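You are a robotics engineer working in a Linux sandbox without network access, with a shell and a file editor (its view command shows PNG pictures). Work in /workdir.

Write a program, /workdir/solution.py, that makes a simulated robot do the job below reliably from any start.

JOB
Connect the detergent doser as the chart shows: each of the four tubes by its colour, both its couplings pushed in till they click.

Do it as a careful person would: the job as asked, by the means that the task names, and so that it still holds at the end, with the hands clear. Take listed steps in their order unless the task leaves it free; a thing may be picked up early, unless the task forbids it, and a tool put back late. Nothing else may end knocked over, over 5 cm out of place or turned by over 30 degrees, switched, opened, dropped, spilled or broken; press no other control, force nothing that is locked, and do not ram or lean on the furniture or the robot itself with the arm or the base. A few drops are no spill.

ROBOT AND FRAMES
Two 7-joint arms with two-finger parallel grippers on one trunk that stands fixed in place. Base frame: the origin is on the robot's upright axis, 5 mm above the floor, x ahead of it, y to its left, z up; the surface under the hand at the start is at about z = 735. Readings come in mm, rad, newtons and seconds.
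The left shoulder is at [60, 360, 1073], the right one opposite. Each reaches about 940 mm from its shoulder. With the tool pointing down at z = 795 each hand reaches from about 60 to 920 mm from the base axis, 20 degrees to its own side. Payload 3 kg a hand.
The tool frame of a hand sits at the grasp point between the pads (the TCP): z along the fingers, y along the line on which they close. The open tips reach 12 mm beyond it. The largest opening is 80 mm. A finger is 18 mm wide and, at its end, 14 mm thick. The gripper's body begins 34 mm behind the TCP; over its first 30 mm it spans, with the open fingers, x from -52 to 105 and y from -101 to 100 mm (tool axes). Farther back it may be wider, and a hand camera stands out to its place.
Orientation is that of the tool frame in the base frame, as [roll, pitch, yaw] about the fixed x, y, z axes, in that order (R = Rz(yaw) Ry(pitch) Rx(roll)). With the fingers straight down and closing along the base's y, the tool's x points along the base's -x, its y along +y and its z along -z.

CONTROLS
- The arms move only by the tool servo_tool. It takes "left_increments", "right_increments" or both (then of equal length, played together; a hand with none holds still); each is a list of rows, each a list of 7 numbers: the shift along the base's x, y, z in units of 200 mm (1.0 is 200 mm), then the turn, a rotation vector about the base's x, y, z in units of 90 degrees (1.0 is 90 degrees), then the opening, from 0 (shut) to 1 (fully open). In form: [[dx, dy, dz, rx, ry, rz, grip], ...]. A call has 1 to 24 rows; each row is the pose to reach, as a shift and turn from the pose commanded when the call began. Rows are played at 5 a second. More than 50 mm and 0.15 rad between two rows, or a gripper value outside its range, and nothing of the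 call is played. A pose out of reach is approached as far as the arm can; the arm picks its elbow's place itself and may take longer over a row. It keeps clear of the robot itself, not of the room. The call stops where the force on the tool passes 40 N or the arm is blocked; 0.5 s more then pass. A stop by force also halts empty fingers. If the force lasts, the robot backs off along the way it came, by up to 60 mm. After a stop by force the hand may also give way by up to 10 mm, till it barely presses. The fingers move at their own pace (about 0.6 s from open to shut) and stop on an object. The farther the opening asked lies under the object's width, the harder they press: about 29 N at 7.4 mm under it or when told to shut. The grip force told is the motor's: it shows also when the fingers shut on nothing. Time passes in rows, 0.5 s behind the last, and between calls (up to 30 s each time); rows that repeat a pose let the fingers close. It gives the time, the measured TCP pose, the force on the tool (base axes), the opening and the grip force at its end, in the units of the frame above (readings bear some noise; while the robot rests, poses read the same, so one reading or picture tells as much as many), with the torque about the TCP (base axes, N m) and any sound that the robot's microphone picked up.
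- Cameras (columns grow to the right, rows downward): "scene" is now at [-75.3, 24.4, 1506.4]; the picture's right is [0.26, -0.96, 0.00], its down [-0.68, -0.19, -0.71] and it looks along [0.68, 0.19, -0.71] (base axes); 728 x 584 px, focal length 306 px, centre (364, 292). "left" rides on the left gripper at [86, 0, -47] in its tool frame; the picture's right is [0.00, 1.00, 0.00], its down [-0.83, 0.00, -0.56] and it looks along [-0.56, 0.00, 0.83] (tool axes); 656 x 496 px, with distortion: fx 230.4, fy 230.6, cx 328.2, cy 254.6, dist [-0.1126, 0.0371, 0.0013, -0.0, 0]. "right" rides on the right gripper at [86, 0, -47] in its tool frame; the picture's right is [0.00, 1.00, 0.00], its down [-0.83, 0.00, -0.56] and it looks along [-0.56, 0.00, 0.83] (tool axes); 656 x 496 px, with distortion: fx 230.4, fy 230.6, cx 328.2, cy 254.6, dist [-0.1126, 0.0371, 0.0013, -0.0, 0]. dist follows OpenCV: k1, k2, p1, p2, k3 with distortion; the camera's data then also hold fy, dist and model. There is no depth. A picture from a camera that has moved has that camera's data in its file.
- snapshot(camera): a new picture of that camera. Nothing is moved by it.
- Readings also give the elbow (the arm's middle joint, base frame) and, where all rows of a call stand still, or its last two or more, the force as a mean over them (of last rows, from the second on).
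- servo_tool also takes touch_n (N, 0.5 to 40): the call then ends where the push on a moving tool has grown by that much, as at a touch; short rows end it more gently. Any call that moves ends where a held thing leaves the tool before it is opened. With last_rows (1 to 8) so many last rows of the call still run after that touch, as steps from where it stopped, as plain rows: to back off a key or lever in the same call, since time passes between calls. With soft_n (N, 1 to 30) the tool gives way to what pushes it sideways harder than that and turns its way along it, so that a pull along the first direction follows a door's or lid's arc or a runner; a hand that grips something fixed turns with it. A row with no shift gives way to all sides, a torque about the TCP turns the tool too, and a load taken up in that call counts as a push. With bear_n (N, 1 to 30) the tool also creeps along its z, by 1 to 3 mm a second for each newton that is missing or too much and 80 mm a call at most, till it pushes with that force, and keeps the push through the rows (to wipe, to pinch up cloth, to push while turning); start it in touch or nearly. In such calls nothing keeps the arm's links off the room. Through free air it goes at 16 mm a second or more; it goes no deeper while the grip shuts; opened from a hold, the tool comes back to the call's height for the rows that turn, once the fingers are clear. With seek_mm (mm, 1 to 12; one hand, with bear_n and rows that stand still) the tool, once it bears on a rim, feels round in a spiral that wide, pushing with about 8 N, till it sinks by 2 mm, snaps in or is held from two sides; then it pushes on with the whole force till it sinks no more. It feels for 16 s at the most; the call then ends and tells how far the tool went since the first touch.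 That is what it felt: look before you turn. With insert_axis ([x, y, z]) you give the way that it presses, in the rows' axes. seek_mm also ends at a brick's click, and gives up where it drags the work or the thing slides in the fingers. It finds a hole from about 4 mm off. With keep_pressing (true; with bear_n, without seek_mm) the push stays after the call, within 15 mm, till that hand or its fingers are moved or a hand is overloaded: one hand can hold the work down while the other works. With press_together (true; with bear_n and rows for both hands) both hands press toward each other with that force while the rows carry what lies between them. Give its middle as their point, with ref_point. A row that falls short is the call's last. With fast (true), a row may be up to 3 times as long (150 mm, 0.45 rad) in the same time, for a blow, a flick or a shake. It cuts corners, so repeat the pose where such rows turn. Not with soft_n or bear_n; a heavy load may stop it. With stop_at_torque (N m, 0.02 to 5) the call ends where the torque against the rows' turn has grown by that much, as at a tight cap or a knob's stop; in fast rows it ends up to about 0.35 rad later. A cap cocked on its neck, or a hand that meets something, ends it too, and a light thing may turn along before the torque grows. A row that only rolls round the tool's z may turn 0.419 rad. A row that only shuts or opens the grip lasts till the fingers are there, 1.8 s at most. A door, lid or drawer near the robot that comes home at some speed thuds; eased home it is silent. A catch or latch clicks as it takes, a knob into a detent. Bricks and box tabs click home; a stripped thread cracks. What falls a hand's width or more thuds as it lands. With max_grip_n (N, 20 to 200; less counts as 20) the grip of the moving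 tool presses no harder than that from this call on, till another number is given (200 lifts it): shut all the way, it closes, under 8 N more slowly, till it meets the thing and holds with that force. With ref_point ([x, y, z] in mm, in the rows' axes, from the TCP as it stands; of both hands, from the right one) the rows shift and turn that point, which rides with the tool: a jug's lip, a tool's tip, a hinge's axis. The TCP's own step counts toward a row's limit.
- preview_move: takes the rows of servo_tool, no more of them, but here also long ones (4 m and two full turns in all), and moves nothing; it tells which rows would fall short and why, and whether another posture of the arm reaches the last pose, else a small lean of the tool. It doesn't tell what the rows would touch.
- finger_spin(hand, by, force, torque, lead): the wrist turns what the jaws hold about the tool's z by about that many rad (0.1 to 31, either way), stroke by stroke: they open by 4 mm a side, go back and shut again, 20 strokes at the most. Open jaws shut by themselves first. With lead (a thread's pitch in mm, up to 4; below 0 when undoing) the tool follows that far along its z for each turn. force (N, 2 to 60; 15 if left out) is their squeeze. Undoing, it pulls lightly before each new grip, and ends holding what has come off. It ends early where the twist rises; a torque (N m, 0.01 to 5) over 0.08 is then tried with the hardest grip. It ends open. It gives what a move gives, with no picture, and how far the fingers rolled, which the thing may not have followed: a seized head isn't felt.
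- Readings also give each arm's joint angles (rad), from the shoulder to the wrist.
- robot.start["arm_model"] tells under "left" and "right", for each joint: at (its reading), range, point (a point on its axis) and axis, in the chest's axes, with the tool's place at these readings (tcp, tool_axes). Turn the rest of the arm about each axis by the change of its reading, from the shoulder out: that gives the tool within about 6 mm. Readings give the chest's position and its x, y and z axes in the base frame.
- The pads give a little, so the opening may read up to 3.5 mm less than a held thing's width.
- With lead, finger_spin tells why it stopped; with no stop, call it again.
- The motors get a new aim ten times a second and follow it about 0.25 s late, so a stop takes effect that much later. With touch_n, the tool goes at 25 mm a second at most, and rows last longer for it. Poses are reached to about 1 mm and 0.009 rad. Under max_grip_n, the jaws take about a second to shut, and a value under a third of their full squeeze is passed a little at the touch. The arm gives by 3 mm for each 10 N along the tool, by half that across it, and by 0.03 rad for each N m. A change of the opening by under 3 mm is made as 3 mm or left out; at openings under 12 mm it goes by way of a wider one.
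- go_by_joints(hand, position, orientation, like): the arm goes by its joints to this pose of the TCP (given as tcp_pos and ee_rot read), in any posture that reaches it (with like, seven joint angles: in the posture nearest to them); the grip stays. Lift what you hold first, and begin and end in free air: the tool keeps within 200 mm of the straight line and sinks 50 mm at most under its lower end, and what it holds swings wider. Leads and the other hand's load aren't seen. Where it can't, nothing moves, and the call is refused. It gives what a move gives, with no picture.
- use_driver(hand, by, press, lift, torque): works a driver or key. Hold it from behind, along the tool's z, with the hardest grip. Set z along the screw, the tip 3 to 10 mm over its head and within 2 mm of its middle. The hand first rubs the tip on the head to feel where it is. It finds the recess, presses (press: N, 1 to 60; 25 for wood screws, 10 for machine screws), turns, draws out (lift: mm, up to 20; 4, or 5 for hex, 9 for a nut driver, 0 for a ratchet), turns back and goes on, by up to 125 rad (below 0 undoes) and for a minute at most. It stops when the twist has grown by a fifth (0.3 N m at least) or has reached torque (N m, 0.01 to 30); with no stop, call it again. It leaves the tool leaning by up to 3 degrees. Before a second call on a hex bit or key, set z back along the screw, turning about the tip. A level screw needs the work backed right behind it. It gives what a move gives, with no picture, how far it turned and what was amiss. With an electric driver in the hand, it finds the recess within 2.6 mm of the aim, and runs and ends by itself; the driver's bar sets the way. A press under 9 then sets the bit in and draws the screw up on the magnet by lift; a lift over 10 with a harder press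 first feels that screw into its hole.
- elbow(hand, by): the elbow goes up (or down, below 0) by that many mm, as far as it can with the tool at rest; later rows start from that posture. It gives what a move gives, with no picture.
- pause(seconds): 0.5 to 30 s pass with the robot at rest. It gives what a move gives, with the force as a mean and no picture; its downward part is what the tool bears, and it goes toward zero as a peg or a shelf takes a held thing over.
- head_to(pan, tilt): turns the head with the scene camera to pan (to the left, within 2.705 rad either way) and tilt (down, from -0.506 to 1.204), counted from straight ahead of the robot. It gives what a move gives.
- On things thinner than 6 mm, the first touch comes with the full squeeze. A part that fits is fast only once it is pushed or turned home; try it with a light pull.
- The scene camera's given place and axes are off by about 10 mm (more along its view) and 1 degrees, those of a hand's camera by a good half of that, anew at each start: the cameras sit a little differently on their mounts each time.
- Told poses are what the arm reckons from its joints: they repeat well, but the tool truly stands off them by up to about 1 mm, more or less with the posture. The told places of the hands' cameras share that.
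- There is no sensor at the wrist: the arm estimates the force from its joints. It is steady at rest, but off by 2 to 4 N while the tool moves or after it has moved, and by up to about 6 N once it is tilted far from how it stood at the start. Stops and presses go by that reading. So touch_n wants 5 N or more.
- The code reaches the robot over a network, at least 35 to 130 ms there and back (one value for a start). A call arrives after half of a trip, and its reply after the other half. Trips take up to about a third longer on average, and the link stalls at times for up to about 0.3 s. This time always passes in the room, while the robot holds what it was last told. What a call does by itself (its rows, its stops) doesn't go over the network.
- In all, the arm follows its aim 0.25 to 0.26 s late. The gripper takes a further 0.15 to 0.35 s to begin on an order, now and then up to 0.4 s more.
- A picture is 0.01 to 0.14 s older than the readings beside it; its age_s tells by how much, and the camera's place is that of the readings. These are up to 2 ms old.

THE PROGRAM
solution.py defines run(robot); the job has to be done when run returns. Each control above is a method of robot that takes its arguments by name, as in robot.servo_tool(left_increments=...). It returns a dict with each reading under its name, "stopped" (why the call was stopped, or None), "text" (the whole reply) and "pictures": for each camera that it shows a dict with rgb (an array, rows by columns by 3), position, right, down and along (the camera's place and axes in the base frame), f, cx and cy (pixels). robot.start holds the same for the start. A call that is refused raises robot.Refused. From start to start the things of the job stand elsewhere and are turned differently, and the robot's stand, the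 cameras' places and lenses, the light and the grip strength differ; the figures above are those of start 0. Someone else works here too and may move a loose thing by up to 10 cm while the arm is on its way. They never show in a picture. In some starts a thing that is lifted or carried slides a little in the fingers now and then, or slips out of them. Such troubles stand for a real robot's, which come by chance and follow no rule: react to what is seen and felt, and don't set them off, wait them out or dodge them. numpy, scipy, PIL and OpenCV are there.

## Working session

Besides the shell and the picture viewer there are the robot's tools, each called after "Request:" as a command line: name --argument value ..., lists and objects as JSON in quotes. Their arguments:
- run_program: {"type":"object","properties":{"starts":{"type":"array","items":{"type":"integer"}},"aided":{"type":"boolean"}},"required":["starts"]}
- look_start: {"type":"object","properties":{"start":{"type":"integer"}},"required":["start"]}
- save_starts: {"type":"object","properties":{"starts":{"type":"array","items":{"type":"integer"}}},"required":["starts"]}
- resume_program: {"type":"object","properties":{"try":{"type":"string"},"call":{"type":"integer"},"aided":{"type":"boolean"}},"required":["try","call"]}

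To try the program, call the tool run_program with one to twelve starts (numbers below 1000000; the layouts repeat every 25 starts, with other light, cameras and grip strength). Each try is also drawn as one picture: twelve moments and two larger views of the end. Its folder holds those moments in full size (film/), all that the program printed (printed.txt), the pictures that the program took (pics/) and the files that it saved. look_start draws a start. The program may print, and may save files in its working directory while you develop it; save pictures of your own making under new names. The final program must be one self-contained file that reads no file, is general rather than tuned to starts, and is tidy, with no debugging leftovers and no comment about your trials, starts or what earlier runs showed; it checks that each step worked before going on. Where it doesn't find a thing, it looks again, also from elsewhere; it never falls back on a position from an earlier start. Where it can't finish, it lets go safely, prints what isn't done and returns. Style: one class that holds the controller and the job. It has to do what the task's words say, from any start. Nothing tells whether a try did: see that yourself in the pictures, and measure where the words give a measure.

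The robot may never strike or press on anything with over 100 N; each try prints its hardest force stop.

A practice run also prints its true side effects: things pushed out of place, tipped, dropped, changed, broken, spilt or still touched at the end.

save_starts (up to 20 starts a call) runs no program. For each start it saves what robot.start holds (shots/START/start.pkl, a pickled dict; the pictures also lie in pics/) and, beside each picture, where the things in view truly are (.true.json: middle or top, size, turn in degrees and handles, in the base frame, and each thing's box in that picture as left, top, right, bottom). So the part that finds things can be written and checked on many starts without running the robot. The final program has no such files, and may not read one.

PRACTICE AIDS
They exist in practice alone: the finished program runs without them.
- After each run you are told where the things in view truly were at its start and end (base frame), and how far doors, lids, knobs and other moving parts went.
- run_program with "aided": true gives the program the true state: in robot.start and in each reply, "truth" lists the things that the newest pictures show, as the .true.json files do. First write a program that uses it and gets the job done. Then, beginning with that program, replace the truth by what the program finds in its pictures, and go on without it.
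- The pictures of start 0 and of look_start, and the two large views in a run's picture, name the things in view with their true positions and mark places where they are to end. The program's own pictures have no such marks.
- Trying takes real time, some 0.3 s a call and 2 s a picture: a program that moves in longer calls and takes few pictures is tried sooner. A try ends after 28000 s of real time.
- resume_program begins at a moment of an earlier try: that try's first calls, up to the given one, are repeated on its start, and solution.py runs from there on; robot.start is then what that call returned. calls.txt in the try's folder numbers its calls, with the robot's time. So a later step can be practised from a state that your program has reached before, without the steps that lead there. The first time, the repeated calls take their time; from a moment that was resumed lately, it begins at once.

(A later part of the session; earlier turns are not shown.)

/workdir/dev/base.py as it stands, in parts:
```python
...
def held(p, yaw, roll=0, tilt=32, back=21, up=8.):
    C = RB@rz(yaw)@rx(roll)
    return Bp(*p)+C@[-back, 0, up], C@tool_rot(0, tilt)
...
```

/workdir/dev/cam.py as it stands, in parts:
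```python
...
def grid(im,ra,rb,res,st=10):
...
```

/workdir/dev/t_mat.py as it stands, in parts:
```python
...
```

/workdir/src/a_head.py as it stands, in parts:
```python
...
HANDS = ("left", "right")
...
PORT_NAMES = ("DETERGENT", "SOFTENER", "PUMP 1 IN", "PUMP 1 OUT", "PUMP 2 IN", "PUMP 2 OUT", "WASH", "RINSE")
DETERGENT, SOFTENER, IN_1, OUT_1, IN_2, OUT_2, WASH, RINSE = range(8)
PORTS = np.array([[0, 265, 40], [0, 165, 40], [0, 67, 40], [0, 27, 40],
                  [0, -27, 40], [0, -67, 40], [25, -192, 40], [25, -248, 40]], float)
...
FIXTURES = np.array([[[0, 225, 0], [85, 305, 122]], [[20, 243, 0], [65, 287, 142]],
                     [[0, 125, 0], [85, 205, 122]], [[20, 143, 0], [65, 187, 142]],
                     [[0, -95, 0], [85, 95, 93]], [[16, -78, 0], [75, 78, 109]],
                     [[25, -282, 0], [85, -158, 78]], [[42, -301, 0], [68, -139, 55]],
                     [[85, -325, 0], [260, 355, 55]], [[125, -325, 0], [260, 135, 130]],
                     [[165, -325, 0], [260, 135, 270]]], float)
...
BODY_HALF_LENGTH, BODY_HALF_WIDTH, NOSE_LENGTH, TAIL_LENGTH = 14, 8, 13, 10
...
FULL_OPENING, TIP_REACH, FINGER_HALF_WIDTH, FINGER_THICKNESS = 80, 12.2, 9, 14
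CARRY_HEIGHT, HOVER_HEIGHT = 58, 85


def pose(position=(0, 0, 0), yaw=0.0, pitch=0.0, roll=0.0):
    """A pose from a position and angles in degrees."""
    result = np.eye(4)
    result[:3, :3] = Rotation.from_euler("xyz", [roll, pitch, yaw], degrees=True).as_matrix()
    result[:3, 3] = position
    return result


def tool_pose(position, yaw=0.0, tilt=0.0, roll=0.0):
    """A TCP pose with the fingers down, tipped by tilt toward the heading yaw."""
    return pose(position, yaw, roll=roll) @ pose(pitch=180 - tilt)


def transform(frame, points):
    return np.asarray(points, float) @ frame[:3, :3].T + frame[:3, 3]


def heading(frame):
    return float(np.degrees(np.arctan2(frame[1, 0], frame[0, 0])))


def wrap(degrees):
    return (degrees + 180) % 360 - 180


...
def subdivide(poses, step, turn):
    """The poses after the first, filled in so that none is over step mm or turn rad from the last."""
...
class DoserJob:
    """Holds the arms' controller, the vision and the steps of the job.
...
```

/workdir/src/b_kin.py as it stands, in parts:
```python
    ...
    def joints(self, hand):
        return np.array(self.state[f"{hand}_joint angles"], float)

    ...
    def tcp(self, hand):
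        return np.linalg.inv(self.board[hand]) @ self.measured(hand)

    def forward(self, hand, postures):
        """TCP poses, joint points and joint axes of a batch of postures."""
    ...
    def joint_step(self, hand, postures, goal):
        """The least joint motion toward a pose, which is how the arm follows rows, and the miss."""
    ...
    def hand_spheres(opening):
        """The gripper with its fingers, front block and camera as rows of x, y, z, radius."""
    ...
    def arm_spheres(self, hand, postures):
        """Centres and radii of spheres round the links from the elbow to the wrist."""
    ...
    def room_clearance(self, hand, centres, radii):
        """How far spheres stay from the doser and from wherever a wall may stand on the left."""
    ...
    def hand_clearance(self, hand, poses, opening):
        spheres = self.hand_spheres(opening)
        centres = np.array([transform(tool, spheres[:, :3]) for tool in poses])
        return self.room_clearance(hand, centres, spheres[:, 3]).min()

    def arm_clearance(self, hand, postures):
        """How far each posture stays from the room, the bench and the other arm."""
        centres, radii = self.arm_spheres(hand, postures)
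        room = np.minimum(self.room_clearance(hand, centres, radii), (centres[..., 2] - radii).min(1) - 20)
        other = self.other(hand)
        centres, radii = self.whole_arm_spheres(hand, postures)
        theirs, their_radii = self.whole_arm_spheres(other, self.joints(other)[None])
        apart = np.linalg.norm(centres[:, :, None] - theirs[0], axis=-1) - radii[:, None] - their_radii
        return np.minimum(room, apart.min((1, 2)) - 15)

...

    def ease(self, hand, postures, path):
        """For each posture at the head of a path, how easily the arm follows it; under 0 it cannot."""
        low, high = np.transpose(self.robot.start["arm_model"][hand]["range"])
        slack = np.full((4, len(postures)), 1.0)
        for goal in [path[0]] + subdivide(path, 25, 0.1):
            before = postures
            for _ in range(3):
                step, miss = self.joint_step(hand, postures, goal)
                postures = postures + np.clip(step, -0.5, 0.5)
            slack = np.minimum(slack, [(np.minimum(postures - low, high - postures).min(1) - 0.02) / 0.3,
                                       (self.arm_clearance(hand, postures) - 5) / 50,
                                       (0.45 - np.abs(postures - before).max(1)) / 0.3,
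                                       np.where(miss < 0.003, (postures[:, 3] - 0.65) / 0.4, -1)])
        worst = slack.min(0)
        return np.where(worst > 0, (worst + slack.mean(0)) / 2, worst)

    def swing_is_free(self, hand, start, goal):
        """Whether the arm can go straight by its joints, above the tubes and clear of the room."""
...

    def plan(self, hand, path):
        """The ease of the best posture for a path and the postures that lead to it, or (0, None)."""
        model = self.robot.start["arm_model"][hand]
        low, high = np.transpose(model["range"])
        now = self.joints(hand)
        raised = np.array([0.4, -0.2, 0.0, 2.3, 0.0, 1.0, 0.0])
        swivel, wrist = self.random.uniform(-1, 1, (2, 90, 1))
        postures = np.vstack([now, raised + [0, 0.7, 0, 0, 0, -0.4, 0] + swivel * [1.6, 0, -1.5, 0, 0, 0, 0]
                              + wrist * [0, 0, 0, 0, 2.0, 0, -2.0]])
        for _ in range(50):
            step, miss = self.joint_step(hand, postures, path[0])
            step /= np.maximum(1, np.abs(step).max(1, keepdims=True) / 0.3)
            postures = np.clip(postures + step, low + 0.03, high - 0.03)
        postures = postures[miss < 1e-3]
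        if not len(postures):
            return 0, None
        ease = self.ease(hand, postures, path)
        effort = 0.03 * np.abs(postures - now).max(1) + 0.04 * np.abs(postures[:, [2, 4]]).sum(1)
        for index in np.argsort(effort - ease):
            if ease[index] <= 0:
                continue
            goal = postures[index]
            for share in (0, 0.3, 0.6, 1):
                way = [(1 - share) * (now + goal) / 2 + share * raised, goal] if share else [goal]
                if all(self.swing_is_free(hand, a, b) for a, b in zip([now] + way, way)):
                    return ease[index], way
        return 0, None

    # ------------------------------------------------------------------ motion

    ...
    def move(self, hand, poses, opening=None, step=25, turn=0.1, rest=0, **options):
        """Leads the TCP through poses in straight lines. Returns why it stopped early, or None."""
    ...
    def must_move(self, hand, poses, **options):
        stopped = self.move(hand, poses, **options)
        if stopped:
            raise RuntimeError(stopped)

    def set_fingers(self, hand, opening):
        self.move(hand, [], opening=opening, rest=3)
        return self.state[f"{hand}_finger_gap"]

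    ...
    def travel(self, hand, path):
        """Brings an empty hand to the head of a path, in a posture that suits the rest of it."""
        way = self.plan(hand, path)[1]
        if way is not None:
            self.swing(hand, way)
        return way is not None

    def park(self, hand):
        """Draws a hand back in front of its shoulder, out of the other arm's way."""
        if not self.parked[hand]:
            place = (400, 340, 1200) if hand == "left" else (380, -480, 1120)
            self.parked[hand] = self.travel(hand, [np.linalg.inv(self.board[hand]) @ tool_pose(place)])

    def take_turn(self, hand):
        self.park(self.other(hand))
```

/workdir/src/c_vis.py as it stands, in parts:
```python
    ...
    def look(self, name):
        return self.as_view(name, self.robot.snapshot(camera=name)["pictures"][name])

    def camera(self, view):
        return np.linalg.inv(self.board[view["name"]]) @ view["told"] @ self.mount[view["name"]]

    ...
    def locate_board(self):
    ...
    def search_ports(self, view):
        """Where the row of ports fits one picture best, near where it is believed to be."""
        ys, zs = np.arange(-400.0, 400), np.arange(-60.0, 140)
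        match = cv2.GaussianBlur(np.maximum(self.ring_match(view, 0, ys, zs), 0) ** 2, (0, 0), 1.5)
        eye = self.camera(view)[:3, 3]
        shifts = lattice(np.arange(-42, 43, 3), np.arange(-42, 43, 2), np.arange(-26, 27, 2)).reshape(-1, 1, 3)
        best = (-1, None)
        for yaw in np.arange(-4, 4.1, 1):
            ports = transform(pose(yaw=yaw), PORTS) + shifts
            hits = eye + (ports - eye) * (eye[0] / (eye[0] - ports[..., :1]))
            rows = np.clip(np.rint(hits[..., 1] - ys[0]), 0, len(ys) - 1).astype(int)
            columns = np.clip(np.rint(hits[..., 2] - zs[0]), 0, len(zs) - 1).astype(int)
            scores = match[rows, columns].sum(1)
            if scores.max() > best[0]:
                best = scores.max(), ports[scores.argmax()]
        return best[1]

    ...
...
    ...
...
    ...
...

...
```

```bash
        _, score, _, (column, row) = cv2.minMaxLoc(self.ring_match(view, near[0], near[1] + span, near[2] + span))
        return self.project(view, near + [0, span[row], span[column]]) if score > 0.72 else None

    def adjust(self, hand, sightings):
        """Fits the camera's seat on the hand and the board's pose to (view, port, pixel) sightings."""
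        def unpack(values):
            return pose(values[:3], *values[3:6]), self.board[hand] @ pose(values[6:9], values[9])

        def misses(values):
            mount, board = unpack(values)
            inverse = np.linalg.inv(board)
            return np.concatenate([self.project(view, PORTS[port], inverse @ view["told"] @ mount) - pixel
                                   for view, port, pixel in sightings] + [values[:3] / 15, values[3:6]])

        fit = least_squares(misses, np.zeros(10), loss="soft_l1", x_scale="jac")
        self.mount[hand], self.board[hand] = unpack(fit.x)
        return np.median(np.linalg.norm(fit.fun[:-6].reshape(-1, 2), axis=1))

    def calibrate(self, hand):
        """Looks at the ports from several sides until the camera and the board agree. Returns the views."""
        self.take_turn(hand)
        middle = 80 if hand == "left" else -130
        stands = [(-200, 0, 220, 0, 10, 0), (-110, 50, 150, -35, 10, 0), (-60, 0, 105, 0, 20, -20),
                  (-90, 0, 90, 0, -5, 0), (-60, 20, 105, 0, 30, 20), (-110, -50, 140, 40, 15, 0),
                  (-130, -40, 220, 0, 35, 0), (-140, 40, 130, -15, 20, 10), (-140, -60, 130, 15, 10, -10)]
        views, sightings = [], []
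        for x, y, z, yaw, tilt, roll in stands:
            if not self.travel(hand, [tool_pose((x, middle + y, z), yaw, tilt, roll)]):
                continue
            view = self.look(hand)
            found = [(view, port, self.find_ring(view, near)) for port, near in enumerate(self.search_ports(view))]
            found = [sighting for sighting in found if sighting[2] is not None]
            if len(found) < 4:
                continue
            views.append(view)
            sightings += found
            miss = self.adjust(hand, sightings)
            if len(views) >= 7 and miss < 1:
                break
        if len(views) < 4 or miss > 1.5:
            raise RuntimeError(f"the {hand} camera does not find the ports")
        mat = np.mean([self.mat_colour(view) for view in views], 0)
        self.balance[hand] = mat.mean() / mat
        return views

    def read_chart(self, views):
        """The colour of each port: the chart draws one coloured plug for each, in the ports' order."""
        slope = np.radians(CHART_SLOPE)
        ys, ups = np.arange(125, -305, -1.0), np.arange(-24, 25, 2.0)
        grid = np.array([[(CHART_ROW[0] + up * np.sin(slope), y, CHART_ROW[1] + up * np.cos(slope))
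                          for y in ys] for up in ups])
        readings = []
        for view in views:
            strips = {colour: self.sample(view, self.masks(view)[colour], grid) > 0.5 for colour in HUES}
            for row in range(len(ups)):
                marks = []
                for colour, strip in strips.items():
                    edges = np.flatnonzero(np.diff(np.r_[0, strip[row], 0])).reshape(-1, 2)
                    marks += [(first, colour) for first, last in edges if 7 <= last - first <= 22]
                reading = tuple(colour for _, colour in sorted(marks))
                if sorted(reading) == sorted(2 * list(HUES)):
                    readings.append(reading)
        return max(readings, key=readings.count) if readings else None

    # ------------------------------------------------------------------ couplings

    @staticmethod
    def coupling_parts():
        """Outline points of a coupling's convex parts: nose, body, tail and the first bit of tube."""
        turns = np.arange(12) * np.pi / 6

        def rings(*sections):
            return np.array([(x, radius * np.cos(a), radius * np.sin(a)) for x, radius in sections for a in turns])

        half = np.array([BODY_HALF_LENGTH, BODY_HALF_WIDTH, BODY_HALF_WIDTH])
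        insets = [(0, 2.5, 2.5), (2.5, 0, 2.5), (2.5, 2.5, 0), (0.7, 0.7, 2.5), (0.7, 2.5, 0.7), (2.5, 0.7, 0.7)]
        body = np.vstack([lattice(*[(-1, 1)] * 3).reshape(-1, 3) * (half - inset) for inset in insets])
        tip, end = half[0] + NOSE_LENGTH, -half[0] - TAIL_LENGTH
        return [rings((half[0], 4.2), (tip - 2, 4.2), (tip, 3)), body, rings((-half[0], 5.5), (end, 3.7)),
                rings((end, TUBE_RADIUS), (end - 10, TUBE_RADIUS))]

    def fit_coupling(self, view, colour, place, guesses, steps):
        """Lays a coupling's outline over a picture. place(values) is its pose, searched from the best
        of the guesses. Returns the values and the shares of its body and white parts that match."""
        parts, zoom = self.coupling_parts(), 3
        points, splits = np.vstack(parts), np.cumsum([len(part) for part in parts])[:-1]
        camera = self.camera(view)
        around = self.project(view, np.vstack([transform(place(guess), points) for guess in guesses]))
        size = np.array(view["rgb"].shape[1::-1])
        low = np.clip(around.min(0) - 25, 0, size - 2).astype(int)
        high = np.clip(around.max(0) + 25, low + 2, size).astype(int)
        coloured, white = (cv2.resize(self.masks(view)[name][low[1]:high[1], low[0]:high[0]], None, fx=zoom, fy=zoom)
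                           for name in (colour, "white"))

        def draw(values):
            frame = place(values)
            pixels = (self.project(view, transform(frame, points), camera) - low + 0.5) * zoom - 0.5
            outlines = np.split(np.rint(16 * pixels).astype(np.int32), splits)
            eye = transform(np.linalg.inv(frame), camera[:3, 3])[0]
            labels = np.zeros(white.shape, np.uint8)
            for index in np.argsort([-np.abs(np.clip(eye, part[:, 0].min(), part[:, 0].max()) - eye) for part in parts]):
                cv2.fillConvexPoly(labels, cv2.convexHull(outlines[index]), int(1 + index % 2), shift=4)
            regions = [cv2.compare(labels, label, cv2.CMP_EQ) for label in (2, 1)]
            return (np.array([cv2.mean(mask, region)[0] for mask, region in zip((coloured, white), regions)]),
                    np.array([cv2.countNonZero(region) for region in regions]))

        def score(values):
            shares, areas = draw(values)
            return (shares - [0.5, 0.4]) @ areas

        values = np.array(max(guesses, key=score), float)
        best = score(values)
        moves = [np.array(move) * steps for move in itertools.product((0, -1, 1), repeat=len(steps))
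                 if 1 <= np.count_nonzero(move) <= 2]
        for scale in (1, 0.5, 0.25, 0.12):
            for _ in range(8):
                scores = [score(values + scale * move) for move in moves]
                if max(scores) <= best:
                    break
                values, best = values + scale * moves[int(np.argmax(scores))], max(scores)
        return values, draw(values)[0]

    @staticmethod
    def floor(x, y):
        return 0 if x > BOARD_FRONT and BOARD_RIGHT < y < BOARD_LEFT else -BOARD_THICKNESS

    def lying(self, values):
        x, y, yaw = values
        return pose((x, y, self.floor(x, y) + BODY_HALF_WIDTH), yaw)

    def loose_couplings(self, view, colour):
        """Poses of the couplings of one colour that lie in a picture."""
        xs, ys = np.arange(-420.0, 85), np.arange(-720.0, 420)
        grid = np.squeeze(lattice(xs, ys, [BODY_HALF_WIDTH]))
        top = self.sample(view, self.masks(view)[colour], grid) > 0.5
        for low, high in FIXTURES:
            top &= ~np.all((grid > low - 1) & (grid < high + [500, 1, 1]), -1)
        thickness = cv2.distanceTransform(top.astype(np.uint8), cv2.DIST_L2, 5)
        _, _, sizes, middles = cv2.connectedComponentsWithStats((thickness > 6.5).astype(np.uint8))
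        found = []
        for size, (column, row) in zip(sizes[1:, cv2.CC_STAT_AREA], middles[1:]):
            if not 20 < size < 1500:
                continue
            guesses = [(xs[0] + row, ys[0] + column, yaw) for yaw in range(-180, 180, 10)]
            values, (body, white) = self.fit_coupling(view, colour, self.lying, guesses, (2, 2, 6))
            if body > 0.75 and white > 0.35:
                found.append((body + white, self.lying(values)))
        return [frame for _, frame in sorted(found, key=lambda item: -item[0])[:2]]

E
cat > dev/build.sh <<'E'
#!/bin/bash
# usage: build.sh [devfile]   (no argument: the final program)
cd /workdir; cat src/*.py > clean.py; cp clean.py solution.py
if [ -n "$1" ]; then cat dev/log.py >> solution.py; [ "$1" != log ] && cat $1 >> solution.py; fi
python3 -m py_compile solution.py
E
chmod +x dev/build.sh
cat > dev/log.py <<'E'


import pickle, time
np.set_printoptions(suppress=True, precision=1, linewidth=200)
class Spy:
    def __init__(s, robot):
        s._r = robot; s.start = robot.start; s.Refused = robot.Refused; s.n = 0; s.job = None; s.f = open('trace.txt', 'w'); s.t = time.process_time()
    def __getattr__(s, name):
        def call(**kw):
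            s.n += 1
            try: r = getattr(s._r, name)(**kw)
            except s.Refused as e:
                print(f'#{s.n} REFUSED', name, e); s.n -= 1; raise
            j = s.job
            if name == 'snapshot':
                c = kw['camera']; v = j.as_view(c, r['pictures'][c]); v['rgb'] = v['rgb'].astype(np.uint8)
                import sys
                tag = sys._getframe(2).f_code.co_name
                pickle.dump(dict(view=v, truth=r.get('truth'), board=j.board, mount=j.mount, balance=j.balance, held=j.held, chart=j.chart, plugged=j.plugged,
                                 state={k: x for k, x in j.state.items() if k not in ('pictures', 'truth')}), open(f'v{s.n:03d}_{c}_{tag}.pkl', 'wb'))
                s.truth = r.get('truth'); print(f'#{s.n} snap {c} {tag}', file=s.f, flush=True)
            elif 'left_tcp_pos' in r:
                h = kw.get('hand') or ('left' if 'left_increments' in kw else 'right')
                B = np.linalg.inv(j.board[h]); q = np.array(r[h+'_joint angles'])
                ex = {k: v for k, v in r.items() if not k.startswith(('left_', 'right_', 'left joints', 'right joints', 'chest', 'head', 'truth', 'pict', 'text', 'time')) and v}
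                opt = {k: v for k, v in kw.items() if k in ('touch_n', 'bear_n', 'seek_mm', 'soft_n')}
                line = f"#{s.n} t{r['time_s']} {name[:5]} {h[0]} p{transform(B, r[h+'_tcp_pos'])} F{B[:3,:3]@r[h+'_force']} gap {r[h+'_finger_gap']}/{r[h+'_gripper_force']} q{q.round(2).tolist()} {opt or ''} {ex or ''}"
                if 'like' in kw: line += f" dq {np.abs(q-kw['like']).max():.2f}"
                print(line, file=s.f, flush=True)
            return r
        return call
def make(robot, cls=None):
    spy = Spy(robot); spy.job = (cls or DoserJob)(spy); return spy.job
def run(robot):
    make(robot).run()
E
dev/build.sh; cat > dev/t_mat.py <<'E'
import sys,json,pickle,time; sys.path.insert(0,'.')
from clean import *
np.set_printoptions(suppress=True, precision=1, linewidth=200)
class R: pass
def true_board(i):
    t=[t for c in ('scene','left','right') for t in json.load(open(f'shots/{i}/pics/000_{c}.true.json'))['things'] if t['name']=='inlet block'][0]
    return pose((*t['centre'][:2],t['foot_top_z'][0]),t['yaw']+90)@pose((-55,220,0))
def job(i):
    r=R(); r.start=pickle.load(open(f'shots/{i}/start.pkl','rb')); return DoserJob(r)
def load(f):
    d=pickle.load(open(f,'rb')); j=job(0)
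    for k in ('board','mount','balance','held','chart','plugged','state'): setattr(j,k,d[k])
    v=d['view']; v['rgb']=v['rgb'].astype(np.float32); return j,v,d
if __name__=='__main__':
  for i in range(12):
    j=job(i); t=time.time(); j.locate_board(); e=np.linalg.inv(true_board(i))@j.board['left']
    print(i,e[:3,3],round(heading(e),1),round(time.time()-t,1),end=' ')
    b=j.find_mat([j.as_view('scene',j.robot.start['pictures']['scene'])]); print(None if b is None else (np.linalg.inv(true_board(i))@b)[:3,3])
    for h in HANDS:
        v=j.as_view(h,j.robot.start['pictures'][h]); P=j.search_ports(v); s=[(v,k,j.find_ring(v,p)) for k,p in enumerate(P)]; s=[x for x in s if x[2] is not None]
        if len(s)>=4: j.adjust(h,s)
        m=j.mat_colour(v); j.balance[h]=m.mean()/m
        print('   ',h,len(s),j.read_chart([v]) is not None,[(c[0],[(int(f[0,3]),int(f[1,3]),int(heading(f))) for f in j.loose_couplings(v,c)]) for c in HUES],round(time.time()-t,1))
E
python3 dev/t_mat.py
```

```text
0 [-5.3 -8.7  4. ] -0.0 1.0 [ 14.7 -13.7   4. ]
    left 8 False [('o', [(-110, 161, 88)]), ('g', [(-204, 161, 89), (-204, -251, 89)]), ('b', [(-157, 221, 89)]), ('p', [(-63, 220, 88), (-64, -190, 88)])] 2.8
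    right 8 True [('o', [(-110, -250, -89)]), ('g', [(-203, -250, -89), (-204, 161, -90)]), ('b', [(-157, -191, -89)]), ('p', [(-63, -191, -89), (-63, 220, -89)])] 4.2
1 [-4.6 -2.9 -6. ] -0.0 0.8 [ -7.5 -14.5  -6. ]
    left 8 False [('o', [(-111, 161, 89)]), ('g', [(-204, 161, 89), (-204, -247, -89)]), ('b', [(-157, 221, 89)]), ('p', [(-64, 220, 88), (-64, -190, 91)])] 2.5
    right 8 False [('o', [(-110, -251, -89)]), ('g', [(-204, -251, -89), (-204, 160, -91)]), ('b', [(-157, -191, -89)]), ('p', [(-64, -191, -88), (-63, 220, -90)])] 3.9
2 [-24.7  -8.1  -2. ] -0.0 0.8 [-29.7  -8.1  -2. ]
    left 8 False [('o', [(-110, 161, 89)]), ('g', [(-204, 161, 89)]), ('b', [(-157, 220, 89), (-157, -189, -89)]), ('p', [(-63, 220, 87), (-64, -189, -89)])] 2.4
    right 6 False [('o', [(-110, -251, -89)]), ('g', [(-205, -250, -90)]), ('b', [(-158, -191, -90)]), ('p', [(-63, -191, -89)])] 3.6
3 [ 1.8  0.8 -7. ] 1.0 0.8 [11.9 -4.  -7. ]
    left 8 False [('o', [(-111, 161, 89)]), ('g', [(-204, 161, 89), (-204, -250, 88)]), ('b', [(-158, 221, 88)]), ('p', [(-64, 220, 89), (-64, -191, 89)])] 2.5
    right 6 True [('o', [(-111, -250, -87)]), ('g', [(-205, -250, -89), (-205, 160, -89)]), ('b', [(-158, -190, -89), (-158, 220, -92)]), ('p', [(-64, -190, -87), (-64, 220, -92)])] 3.8
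4 [  1.8 -11.    2. ] 0.0 0.8 [ 15.3 -18.8   2. ]
    left 8 False [('o', [(-110, 161, 89)]), ('g', [(-204, 161, 89)]), ('b', [(-157, 220, 89)]), ('p', [(-63, 220, 88), (-63, -190, 89)])] 2.5
    right 8 False [('o', [(-110, -250, -89)]), ('g', [(-204, -250, -89), (-204, 160, -89)]), ('b', [(-157, -191, -90)]), ('p', [(-64, -191, -89), (-64, 219, -90)])] 3.9
5 [-5.2 -3.8 -3. ] -1.0 0.8 [  7.5 -11.3  -3. ]
    left 8 False [('o', [(-111, 161, 88)]), ('g', [(-204, 162, 89)]), ('b', [(-157, 221, 89)]), ('p', [(-64, 221, 89), (-64, -188, 89)])] 2.5
    right 8 False [('o', [(-110, -250, -89), (-110, 161, -91)]), ('g', [(-204, -250, -89), (-204, 162, -89)]), ('b', [(-157, -191, -89)]), ('p', [(-63, -191, -89), (-64, 219, -89)])] 3.9
6 [-12.7  -2.   -4. ] -2.0 0.8 [-14.5  10.2  -4. ]
    left 8 False [('o', [(-110, 161, 89)]), ('g', [(-203, 161, 89)]), ('b', [(-157, 221, 89)]), ('p', [(-63, 221, 89), (-63, -191, 89)])] 2.5
    right 8 False [('o', [(-110, -251, -89)]), ('g', [(-204, -251, -89), (-204, 159, -89)]), ('b', [(-157, -191, -89), (-157, 219, -91)]), ('p', [(-63, -191, -88), (-64, 219, -89)])] 3.9
7 [-0.8  4.   4. ] -0.0 0.8 [ 9.2 24.   4. ]
    left 8 False [('o', [(-110, 161, 89)]), ('g', [(-204, 161, 89)]), ('b', [(-157, 221, 89)]), ('p', [(-63, 220, 89), (-64, -190, 91)])] 2.5
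    right 7 False [('o', [(-110, -250, -89), (-111, 159, -90)]), ('g', [(-203, -251, -89)]), ('b', [(-156, -191, -89)]), ('p', [(-63, -191, -89), (-64, 220, -89)])] 3.7
8 [-2.1 -0.8 -4. ] -1.0 0.8 [-7.1  4.3 -4. ]
    left 8 False [('o', [(-110, 161, 89)]), ('g', [(-203, 161, 90)]), ('b', [(-156, 221, 89)]), ('p', [(-63, 221, 89), (-63, -190, 89)])] 2.3
    right 8 False [('o', [(-110, -250, -89), (-110, 159, -89)]), ('g', [(-204, -250, -89), (-204, 159, -90)]), ('b', [(-157, -191, -89), (-157, 219, -89)]), ('p', [(-63, -191, -89), (-64, 219, -90)])] 3.8
9 [-24.6  19.8   4. ] -0.0 0.8 [-29.6   4.8   4. ]
    left 8 False [('o', [(-111, 160, 87)]), ('g', [(-205, 160, 89), (-204, -252, 90)]), ('b', [(-157, 220, 88), (-157, -192, 90)]), ('p', [(-64, 220, 88), (-64, -189, -90)])] 2.6
    right 8 False [('o', [(-111, -251, -89), (-111, 158, -91)]), ('g', [(-205, -251, -89), (-204, 157, -90)]), ('b', [(-158, -191, -89), (-157, 217, -89)]), ('p', [(-64, -191, -89), (-64, 218, -89)])] 4.0
10 [-15.9  -1.6  -8. ] 1.0 0.8 [-18.  -30.2  -8. ]
    left 6 False [('o', [(-111, 161, 88)]), ('g', [(-204, 160, 88), (-204, -252, 89)]), ('b', [(-157, 220, 89)]), ('p', [(-64, 221, 88), (-64, -191, 89)])] 2.5
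    right 8 False [('o', [(-110, -251, -89), (-110, 162, -90)]), ('g', [(-204, -251, -90), (-204, 163, -89)]), ('b', [(-157, -191, -89), (-157, 223, -89)]), ('p', [(-63, -191, -89), (-64, 220, -89)])] 4.0
11 [  1.3   5.4 -11. ] -0.0 0.8 [  1.3   5.4 -11. ]
    left 8 False [('o', [(-110, 161, 89)]), ('g', [(-204, 161, 89)]), ('b', [(-157, 220, 89), (-157, -192, 90)]), ('p', [(-64, 221, 88), (-64, -189, -90)])] 2.5
    right 8 True [('o', [(-110, -250, -89)]), ('g', [(-203, -250, -89), (-204, 162, -89)]), ('b', [(-157, -191, -89)]), ('p', [(-63, -191, -89), (-64, 221, -89)])] 3.8
```

```bash
cd /workdir; python3 - <<'E'
import re
s=open('src/b_kin.py').read()
s=s.replace('''    def arm_clearance(self, hand, postures):
        """How far each posture stays from the room, the bench and the other arm."""''','''    def arm_clearance(self, hand, postures, alone=False):
        """How far each posture stays from the room, the bench and, unless alone, the other arm."""''')
s=s.replace('''        other = self.other(hand)
        centres, radii = self.whole''','''        if alone:
            return room
        other = self.other(hand)
        centres, radii = self.whole''')
s=s.replace("def ease(self, hand, postures, path):","def ease(self, hand, postures, path, alone=False):").replace("(self.arm_clearance(hand, postures) - 5)","(self.arm_clearance(hand, postures, alone) - 5)")
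a=s.index("    def plan(self"); b=s.index("    # ------------------------------------------------------------------ motion")
s=s[:a]+'''    def postures_for(self, hand, path, alone=False):
        """The postures at the head of a path from which the arm can follow it, and their ease."""
        low, high = np.transpose(self.robot.start["arm_model"][hand]["range"])
        swivel, wrist = self.random.uniform(-1, 1, (2, 90, 1))
        postures = np.vstack([self.joints(hand), np.array(REACHING_POSTURE) + swivel * [1.6, 0, -1.5, 0, 0, 0, 0]
                              + wrist * [0, 0, 0, 0, 2, 0, -2]])
        for _ in range(50):
            step, miss = self.joint_step(hand, postures, path[0])
            step /= np.maximum(1, np.abs(step).max(1, keepdims=True) / 0.3)
            postures = np.clip(postures + step, low + 0.03, high - 0.03)
        postures = postures[miss < 1e-3]
        ease = self.ease(hand, postures, path, alone) if len(postures) else np.zeros(0)
        return postures[ease > 0], ease[ease > 0]

    def easier_hand(self, path, opening):
        """The hand that follows a path more easily and its ease; (None, 0) if neither can."""
        if self.hand_clearance("left", [path[0]] + subdivide(path, 15, 0.15), opening) < 2:
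            return None, 0
        ease = {hand: self.postures_for(hand, path, alone=True)[1].max(initial=0) for hand in HANDS}
        hand = max(HANDS, key=lambda name: ease[name] * (1 if self.parked[name] else 1.15))
        return (hand if ease[hand] else None), ease[hand]

    def plan(self, hand, path):
        """The postures that lead to the best one for a path, or None."""
        postures, ease = self.postures_for(hand, path)
        now = self.joints(hand)
        effort = 0.03 * np.abs(postures - now).max(1) + 0.04 * np.abs(postures[:, [2, 4]]).sum(1)
        for goal in postures[np.argsort(effort - ease)]:
            for share in (0, 0.3, 0.6, 1):
                way = [(1 - share) * (now + goal) / 2 + share * np.array(RAISED_POSTURE), goal] if share else [goal]
                if all(self.swing_is_free(hand, a, b) for a, b in zip([now] + way, way)):
                    return way
        return None

'''+s[b:]
s=s.replace("way = self.plan(hand, path)[1]","way = self.plan(hand, path)")
open('src/b_kin.py','w').write(s)
s=open('src/a_head.py').read()
s=s.replace("CARRY_HEIGHT, HOVER_HEIGHT = 58, 85\n","""CARRY_HEIGHT, HOVER_HEIGHT, PICK_OPENING, RELEASE_OPENING = 58, 95, 30, 26
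RAISED_POSTURE, REACHING_POSTURE = (0.4, -0.2, 0, 2.3, 0, 1, 0), (0.4, 0.5, 0, 2.3, 0, 0.6, 0)
""")
open('src/a_head.py','w').write(s)
s=open('src/c_vis.py').read()
s=s.replace('''        for low, high in FIXTURES:
            top &=''','''        eye = self.camera(view)[:3, 3]
        top &= np.linalg.norm(grid[..., :2] - eye[:2], axis=-1) < 1.2 * eye[2]
        for low, high in FIXTURES:
            top &=''')
open('src/c_vis.py','w').write(s)
E
cat > src/d_job.py <<'E'
    def find(self, colour, side, expected):
        """The loose coupling of a colour that lies farthest to one side (1 left, -1 right).
        The search begins over the y at which it is expected."""
        loose = sum(self.chart[port] == colour and port not in self.plugged for port in range(len(PORTS)))
        stands = [("left", -95, 150), ("left", -95, -20), ("right", -95, -190), ("right", -95, -450),
                  ("left", -230, 100), ("right", -230, -250), ("right", -70, -60), ("left", -70, 215)]
        found = []
        for hand, x, y in sorted(stands[:4], key=lambda stand: abs(stand[2] - expected)) + stands[4:]:
            self.take_turn(hand)
            if not self.travel(hand, [tool_pose((x, y, 200), tilt=-10)]):
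                continue
            for frame in self.loose_couplings(self.look(hand), colour):
                if loose == 1 or side * frame[1, 0] > 0.5:
                    return frame
                if all(np.linalg.norm(frame[:3, 3] - known[:3, 3]) > 25 for known in found):
                    found.append(frame)
            if len(found) >= loose:
                break
        if not found:
            raise RuntimeError(f"no loose {colour} coupling is in sight")
        return max(found, key=lambda frame: side * frame[1, 3])

    def confirm(self, hand, colour, coupling):
        """Looks at a coupling from close by. Returns the view and its pose, if it is still there."""
        view = self.look(hand)
        for frame in self.loose_couplings(view, colour):
            if np.linalg.norm(frame[:3, 3] - coupling[:3, 3]) < 12 and abs(wrap(heading(frame) - heading(coupling))) < 12:
                return view, frame
        raise RuntimeError(f"the {colour} coupling is not where it was seen")

    # ------------------------------------------------------------------ handling couplings

    @staticmethod
    def tip_height(tilt):
        """The TCP's height at which tipped fingers just clear the ground."""
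        return TIP_REACH * np.cos(np.radians(tilt)) + FINGER_HALF_WIDTH * abs(np.sin(np.radians(tilt))) + 1.2

    def grip_for(self, port):
        """The TCP in the coupling's frame. A tall canister leaves room for the hand only if that
        is tipped well back and holds the coupling near its tail."""
        tilt, back = (32, 7.5) if port in (DETERGENT, SOFTENER) else (22, 4)
        return tool_pose((-back, 0, self.tip_height(tilt) - BODY_HALF_WIDTH), tilt=tilt)

    @staticmethod
    def approach(coupling, grip):
        grasp = coupling @ grip
        hover = tool_pose((*grasp[:2, 3], HOVER_HEIGHT), heading(grasp) + 180, 5)
        return [hover, pose((0, 0, 30)) @ grasp, grasp]

    @staticmethod
    def retreat(tool):
        """The way off a coupling that has been let go: up out of the fingers' reach, then back."""
        clear = pose((-3, 0, 28)) @ tool
        return [clear, pose((min(0, -75 - clear[0, 3]), min(0, 220 - clear[1, 3]), HOVER_HEIGHT + 20 - clear[2, 3])) @ clear]

    def rake(self, colour, coupling):
        """Draws a coupling that lies too near the doser for a grasp away from it, with shut fingers."""
        across = np.clip(wrap(2 * heading(coupling) + 180) / 2, -30, 30)
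        turn = -20 * np.sign(heading(coupling))
        for behind, yaw, tilt in itertools.product((3, 34), (across, 0), (10, 20, 30)):
            x, y, _ = transform(coupling, (-behind, 0, 0))
            down = pose((x, y, 0), yaw) @ tool_pose((23, 0, self.tip_height(tilt) + 1), tilt=tilt)
            front = FIXTURES[(FIXTURES[:, 0, 1] < y + 60) & (FIXTURES[:, 1, 1] > y - 60), 0, 0].min(initial=85)
            stroke = np.clip(coupling[0, 3] - front + 112, 20, 110)
            end = pose((x - stroke, y, 0), yaw + turn) @ tool_pose((18, 0, self.tip_height(tilt) + 1), tilt=tilt)
            above = pose((0, 0, 50)) @ down
            path = [pose((-25, 0, 35)) @ above, above, down, end, pose((6, 0, 0)) @ end, pose((6, 0, 85)) @ end]
            hand = self.easier_hand(path, 0)[0]
            if hand:
                break
        else:
            raise RuntimeError(f"the {colour} coupling is out of the fingers' reach")
        self.take_turn(hand)
        if not self.travel(hand, path):
            raise RuntimeError(f"no free way to the {colour} coupling")
        seen = self.confirm(hand, colour, coupling)[1]
        path = [pose(seen[:3, 3] - coupling[:3, 3]) @ tool for tool in path]
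        self.must_move(hand, path[1:2], opening=0, rest=3)
        self.must_move(hand, path[2:3], step=8)
        self.must_move(hand, path[3:], step=8)

    def pick(self, colour, side, expected, grip, route):
        """Grasps a coupling with the hand that can carry it along route(coupling). Returns both."""
        for _ in range(4):
            coupling = self.find(colour, side, expected)
            options = []
            for skew in (0, -8, 8, -16, 16):
                taken = coupling @ pose(yaw=skew)
                path = self.approach(taken, grip) + [frame @ grip for frame in route(taken)]
                hand, ease = self.easier_hand(path + self.retreat(path[-1]), RELEASE_OPENING)
                if hand and self.hand_clearance(hand, path[:3], PICK_OPENING) > 2.5:
                    options.append((ease - abs(skew) / 60, hand, skew, path))
                    if ease > 0.7:
                        break
            print(colour, coupling[:3, 3].round(), round(heading(coupling)), [(round(o[0], 2), *o[1:3]) for o in options])
            if options:
                break
            self.rake(colour, coupling)
        else:
            raise RuntimeError(f"the {colour} coupling cannot be grasped")
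        _, hand, skew, path = max(options, key=lambda option: option[0])
        self.take_turn(hand)
        if not self.travel(hand, path + self.retreat(path[-1])):
            raise RuntimeError(f"no free way to the {colour} coupling")
        view, coupling = self.confirm(hand, colour, coupling)
        coupling = coupling @ pose(yaw=skew)
        _, above, grasp = self.approach(coupling, grip)
        self.must_move(hand, [above], opening=PICK_OPENING)
        self.move(hand, [grasp], step=5, touch_n=9)
        gap = self.set_fingers(hand, 0)
        self.held[hand] = grip
        if abs(gap - 2 * BODY_HALF_WIDTH) > 2:
            raise RuntimeError(f"the fingers shut to {gap} mm on the {colour} coupling")
        return hand, coupling

    def carry(self, hand, frames, **options):
        self.must_move(hand, [frame @ self.held[hand] for frame in frames], **{"step": 14, **options})
        if self.state[f"{hand}_finger_gap"] < 2 * BODY_HALF_WIDTH - 3:
            raise RuntimeError("the coupling slipped out of the fingers")

    def let_go(self, hand):
        self.set_fingers(hand, RELEASE_OPENING)
        self.held[hand] = None
        self.move(hand, self.retreat(self.tcp(hand)), step=15)

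    @staticmethod
    def lifted(coupling, height=CARRY_HEIGHT):
        return pose((*transform(coupling, (-10, 0, 0))[:2], height), heading(coupling))

    def draw_aside(self, colour, distance):
        """Slides a tube along its length to the right, so that the others are not laid over it."""
        def route(coupling):
            x, y = coupling[0, 3] - 60, coupling[1, 3] - distance
            end = self.lying((x, y, -90))
            return [self.lifted(coupling, 35), pose((x, y, 35), -90), pose((0, 12, 1)) @ end]

        hand, coupling = self.pick(colour, -1, -250, self.grip_for(RINSE), route)
        frames = route(coupling)
        self.carry(hand, frames[:-1])
        self.move(hand, [frames[-1] @ self.held[hand]], step=5, touch_n=9)
        self.let_go(hand)

    @staticmethod
    def seat(port, gap=0.0):
        """A coupling's pose gap mm short of home. By the wall it is rolled, to lean the hand away."""
        return pose(PORTS[port] - [BODY_HALF_LENGTH + gap, 0, 0], roll=22 if port == DETERGENT else 0)

    def connect(self, port, expected, pull=0):
        colour = self.chart[port]
        side = 1 if port == self.chart.index(colour) else -1

        def route(coupling):
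            up = self.lifted(coupling)
            x, y, _ = PORTS[port]
            drawn = [pose((0, -pull, 0)) @ up] if pull else []
            turned = pose((min(x - 80, (up[0, 3] - 80) / 2), min(220, (up[1, 3] - pull + y) / 2), CARRY_HEIGHT))
            return [up, *drawn, turned, pose((0, 0, 12)) @ self.seat(port, 55), self.seat(port, NOSE_LENGTH + 5), self.seat(port)]

        hand, coupling = self.pick(colour, side, expected, self.grip_for(port), route)
        frames = route(coupling)
        self.carry(hand, frames[:-2])
        self.look(hand)
        self.carry(hand, frames[-2:-1], step=8, rest=1)
        self.sounds = ""
        self.move(hand, [], rest=2, bear_n=30, seek_mm=5, insert_axis=self.board[hand][:3, 0].tolist())
        print(PORT_NAMES[port], hand, self.sounds, (self.tcp(hand) @ np.linalg.inv(self.held[hand]))[:3, 3] - self.seat(port)[:3, 3])
        self.look(hand)
        self.let_go(hand)
        self.look(hand)
        self.plugged.add(port)

    def run(self):
        self.locate_board()
        views = self.calibrate("right")
        self.board["left"] = self.board["right"]
        views += self.calibrate("left")
        self.chart = self.read_chart(views)
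        print(self.chart)
        self.connect(DETERGENT, 220)
        self.draw_aside(self.chart[RINSE], 270)
        self.connect(IN_2, -200, 80)
        self.connect(SOFTENER, 150)
        self.connect(IN_1, -50)
        self.connect(OUT_2, -100)
        self.connect(RINSE, -450)
        self.connect(OUT_1, 150)
        self.connect(WASH, -250)
        for hand in HANDS:
            self.park(hand)


def run(robot):
    DoserJob(robot).run()
E
dev/build.sh log
```

```text
(no output)
```

Request:
run_program --starts '[0]' --aided true

```text
start 0: the program crashed; ended at 52 s after 38 calls; force stops 0; side effects: none; picture: runs/004_start0/film.png
truly, at the start (base frame, mm): green tube middle [486.0, 177.0, 748.0]; green coupling middle [468.0, 389.0, 752.0], turned -92.0 degrees; green coupling middle [504.0, -35.0, 752.0], turned -126.0 degrees; blue tube middle [528.0, 241.0, 748.0]; blue coupling middle [510.0, 453.0, 752.0], turned -104.0 degrees; blue coupling middle [546.0, 29.0, 752.0], turned -101.0 degrees; orange tube middle [580.0, 185.0, 748.0]; orange coupling middle [562.0, 397.0, 752.0], turned -91.0 degrees; orange coupling middle [598.0, -27.0, 752.0], turned -111.0 degrees; pink tube middle [622.0, 249.0, 748.0]; pink coupling middle [604.0, 460.0, 752.0], turned -104.0 degrees; pink coupling middle [640.0, 37.0, 752.0], turned -101.0 degrees; detergent canister middle [706.0, 507.0, 815.0], turned -85.0 degrees; softener canister middle [715.0, 407.0, 815.0], turned -85.0 degrees; inlet block middle [760.0, 25.0, 783.0], turned -85.0 degrees; dosing pump middle [728.0, 243.0, 799.0], turned -85.0 degrees
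truly, at the end (base frame, mm): green tube middle [486.0, 177.0, 748.0]; green coupling middle [468.0, 389.0, 752.0], turned -92.0 degrees; green coupling middle [504.0, -35.0, 752.0], turned -126.0 degrees; blue tube middle [528.0, 241.0, 748.0]; blue coupling middle [510.0, 453.0, 752.0], turned -104.0 degrees; blue coupling middle [546.0, 29.0, 752.0], turned -101.0 degrees; orange tube middle [580.0, 185.0, 748.0]; orange coupling middle [562.0, 397.0, 752.0], turned -91.0 degrees; orange coupling middle [598.0, -27.0, 752.0], turned -111.0 degrees; pink tube middle [622.0, 249.0, 748.0]; pink coupling middle [604.0, 460.0, 752.0], turned -104.0 degrees; pink coupling middle [640.0, 37.0, 752.0], turned -101.0 degrees; softener canister middle [715.0, 407.0, 815.0], turned -85.0 degrees; detergent canister middle [706.0, 507.0, 815.0], turned -85.0 degrees; dosing pump middle [728.0, 243.0, 799.0], turned -85.0 degrees; doser work board middle [715.0, 257.0, 765.0], turned -85.0 degrees
('blue', 'pink', 'blue', 'green', 'pink', 'orange', 'green', 'orange')
blue [-158.  221.    8.] 90 [(np.float64(0.73), 'left', 0)]
Traceback (most recent call last):
  File "solution.py", line 834, in run
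    make(robot).run()
    ~~~~~~~~~~~~~~~^^
  File "solution.py", line 785, in run
    self.connect(DETERGENT, 220)
    ~~~~~~~~~~~~^^^^^^^^^^^^^^^^
  File "solution.py", line 765, in connect
    hand, coupling = self.pick(colour, side, expected, self.grip_for(port), route)
                     ~~~~~~~~~^^^^^^^^^^^^^^^^^^^^^^^^^^^^^^^^^^^^^^^^^^^^^^^^^^^^
  File "solution.py", line 710, in pick
    raise RuntimeError(f"no free way to the {colour} coupling")
RuntimeError: no free way to the blue coupling
```

```bash
cd /workdir; grep -v snap runs/004_start0/trace.txt | cut -c1-170; cat > dev/t1.py <<'E'
exec(open('dev/t_mat.py').read().split("if __name__")[0])
import glob
j,v,d=load(sorted(glob.glob('runs/004_start0/v*'))[-1])
for h in HANDS: print(h,j.board[h][:3,3],heading(j.board[h]),j.mount[h][:3,3])
c=j.lying((-158,221,90)); g=j.grip_for(0); path=j.approach(c,g)+[j.lifted(c)@g, pose((-120,220,58))@g,j.seat(0,50)@g,j.seat(0)@g]
P,e=j.postures_for('left',path); np.set_printoptions(precision=2)
now=j.joints('left')
for k in np.argsort(-e)[:3]:
    q=np.linspace(now,P[k],16); sp=j.hand_spheres(80); cen=np.array([transform(t,sp[:,:3]) for t in j.forward('left',q)[0]])
    print(P[k],e[k],j.arm_clearance('left',q).round(),j.room_clearance('left',cen,sp[:,3]).round(),(cen[...,2]-sp[:,3]).min(1).round(),sep='\n')
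print(len(P), j.arm_spheres('left',now[None])[0].round(), j.arm_spheres('right',j.joints('right')[None])[0].round())
E
python3 dev/t1.py
```

```text
#1 t2.5 go_by l p[-270.7  133.8  451.8] F[ 0.6 -0.3 -1.9] gap 80.2/0.0 q[-0.22, -0.71, 0.2, 2.38, 0.13, 1.46, -0.08]   dq 0.02
#2 t4.1 go_by r p[-200.1 -129.9  220.3] F[ 0.7 -0.7  0.1] gap 80.2/0.1 q[0.78, 0.27, 0.03, 2.02, -0.19, 0.72, 0.87]   dq 0.04
#4 t6.2 go_by r p[-110.1  -79.6  150. ] F[-0.8 -1.3  0.1] gap 80.2/0.1 q[0.87, 0.71, -0.08, 1.47, -0.15, 0.93, 1.43]   dq 0.00
#6 t8.0 go_by r p[ -59.9 -130.5  105.3] F[ 0.  -1.1 -0.1] gap 80.2/0.1 q[0.78, 0.83, -0.01, 1.39, -0.6, 0.94, 0.99]   dq 0.01
#8 t10.0 go_by r p[ -90.1 -129.8   90.2] F[ 0.6 -2.1  0.1] gap 80.2/0.1 q[0.63, 0.84, 0.08, 1.4, -0.01, 0.98, 0.61]   dq 0.00
#10 t11.8 go_by r p[ -73.5 -199.4  181.1] F[ 0.8 -0.9 -1.4] gap 80.2/0.1 q[0.61, 0.51, 0.0, 1.8, -0.03, 0.64, 0.5]   dq 0.01
#11 t13.5 go_by r p[ -60.  -109.8  105.5] F[-0.7 -1.3  1. ] gap 80.2/0.1 q[0.78, 0.77, -0.1, 1.78, -0.04, -0.03, 0.79]   dq 0.03
#13 t16.0 go_by r p[-110.4 -180.7  140.2] F[ 0.6 -2.3 -0.8] gap 80.2/0.0 q[0.58, 0.51, 0.08, 1.95, -0.01, 0.42, -0.13]   dq 0.01
#15 t19.0 go_by r p[-130.6 -170.2  219.6] F[ 0.9 -2.5  2.1] gap 80.2/0.0 q[1.61, 0.51, -0.93, 2.12, -0.02, 0.23, 0.79]   dq 0.02
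#17 t22.0 go_by r p[-158.8 -501.2  269.2] F[-0.1 -1.1 -1.9] gap 80.2/0.1 q[0.67, -0.09, -0.51, 2.35, -0.02, 0.74, 0.22]   dq 0.04
#18 t24.4 go_by r p[-365.7 -691.7  373.9] F[ 0.7 -2.4 -1.2] gap 80.2/0.2 q[-0.36, -0.69, -0.0, 2.58, 0.0, 1.25, -0.36]   dq 0.01
#19 t26.6 go_by l p[-199.6   79.8  220. ] F[-0.7  0.8  0.5] gap 80.2/0.1 q[-0.22, -0.29, 0.39, 2.72, 0.13, 0.53, 0.14]   dq 0.04
#21 t29.0 go_by l p[-109.9  130.3  149.3] F[-0.1 -0.9 -0.2] gap 80.2/0.0 q[0.35, 0.09, -0.34, 2.5, 0.28, 0.42, -0.77]   dq 0.03
#23 t31.4 go_by l p[-60.3  79.7 105.3] F[-0.6 -1.4 -0.1] gap 80.2/0.0 q[0.13, 0.34, 0.01, 2.3, 1.26, 0.25, -0.91]   dq 0.02
#25 t33.5 go_by l p[-66.4  57.3 105.2] F[ 0.4 -0.  -0.5] gap 80.2/0.0 q[0.13, 0.36, -0.01, 2.26, 0.65, 0.44, -0.39]   dq 0.02
#26 t35.1 go_by l p[-90.   80.6  90.3] F[ 0.2 -0.6 -0.5] gap 80.2/0.0 q[0.08, 0.38, 0.0, 2.22, 0.02, 0.63, 0.15]   dq 0.00
#28 t37.5 go_by l p[-180.6  -54.2  327.5] F[ 0.9 -0.6 -1.3] gap 80.2/0.1 q[0.39, -0.2, 0.01, 2.3, 0.0, 1.0, 0.0]   dq 0.01
#29 t40.0 go_by l p[-60.4 100.3 104.7] F[-0.5 -2.  -2.4] gap 80.2/0.2 q[1.07, 0.64, -1.0, 2.43, -0.44, -0.1, 0.74]   dq 0.10
#31 t42.1 go_by l p[-110.4   30.4  140.1] F[ 0.4  0.4 -2.1] gap 80.2/0.0 q[0.73, 0.22, -0.51, 2.41, -0.29, 0.41, 1.28]   dq 0.01
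#33 t44.7 go_by l p[-111.7   14.   211.5] F[ 0.  -1.2 -1.6] gap 80.2/0.1 q[-0.01, 0.0, 0.2, 2.56, -0.31, 0.16, 0.96]   dq 0.17
#34 t47.3 go_by l p[-130.1   40.   219.8] F[-0.3 -2.2 -1.8] gap 80.2/0.0 q[-1.09, -0.21, 1.24, 2.71, -0.39, -0.09, 0.69]   dq 0.01
#36 t50.2 go_by l p[-83.7 102.5 234.8] F[-1.  -0.5 -2.1] gap 80.2/0.0 q[-0.49, -0.02, 0.54, 2.44, -0.16, 0.44, 0.34]   dq 0.06
#37 t52.2 go_by l p[-94.8 149.6 200.4] F[ 1.4 -2.4 -0.1] gap 80.2/0.1 q[0.2, 0.17, -0.25, 2.17, 0.06, 0.98, -0.0]   dq 0.03
left [685.3 239.4 746. ] 4.697218329396491 [ 2.2 -0.3 12.1]
right [686.8 239.4 746.6] 4.791866357580114 [-0.7 -4.8 10.9]
[ 1.29  0.93 -1.33  2.44  1.21  0.88  0.72]
0.7545539859267749
[ 55.  65.  78.  92. 107. 123. 141. 155. 155. 152. 150. 151. 154. 157. 160. 165.]
[103.  91.  77.  71.  75.  78.  72.  69.  68.  68.  68.  67.  65.  63.  63.  59.]
[186. 155. 129. 104.  81.  60.  43.  29.  19.  14.  13.  17.  26.  40.  59.  82.]
[ 1.29  0.92 -1.32  2.44  1.19  0.87  0.73]
0.7280362215109186
[ 55.  65.  77.  91. 106. 122. 139. 155. 155. 154. 152. 153. 155. 157. 160. 165.]
[103.  91.  77.  71.  75.  78.  71.  68.  66.  67.  67.  65.  64.  63.  62.  59.]
[186. 156. 130. 105.  83.  62.  45.  31.  22.  16.  15.  19.  28.  41.  59.  82.]
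[ 1.28  0.9  -1.31  2.44  1.18  0.85  0.74]
0.6749901020467036
[ 55.  65.  77.  90. 105. 121. 137. 155. 155. 155. 154. 155. 155. 157. 160. 164.]
[103.  92.  78.  71.  74.  77.  71.  66.  65.  65.  65.  64.  62.  62.  62.  59.]
[186. 157. 131. 107.  85.  65.  48.  34.  24.  19.  18.  21.  29.  43.  60.  82.]
14 [[[-562.  157.  638.]
  [-478.  209.  627.]
  [-482.   99.  622.]
  [-341.  150.  606.]
  [-276.  120.  543.]
  [-211.   80.  481.]
  [-145.   71.  419.]
  [-146.  151.  419.]]] [[[-856. -459.  571.]
  [-775. -437.  623.]
  [-822. -536.  623.]
  [-678. -544.  665.]
  [-587. -554.  637.]
  [-493. -555.  609.]
  [-412. -582.  581.]
  [-446. -654.  581.]]]
```

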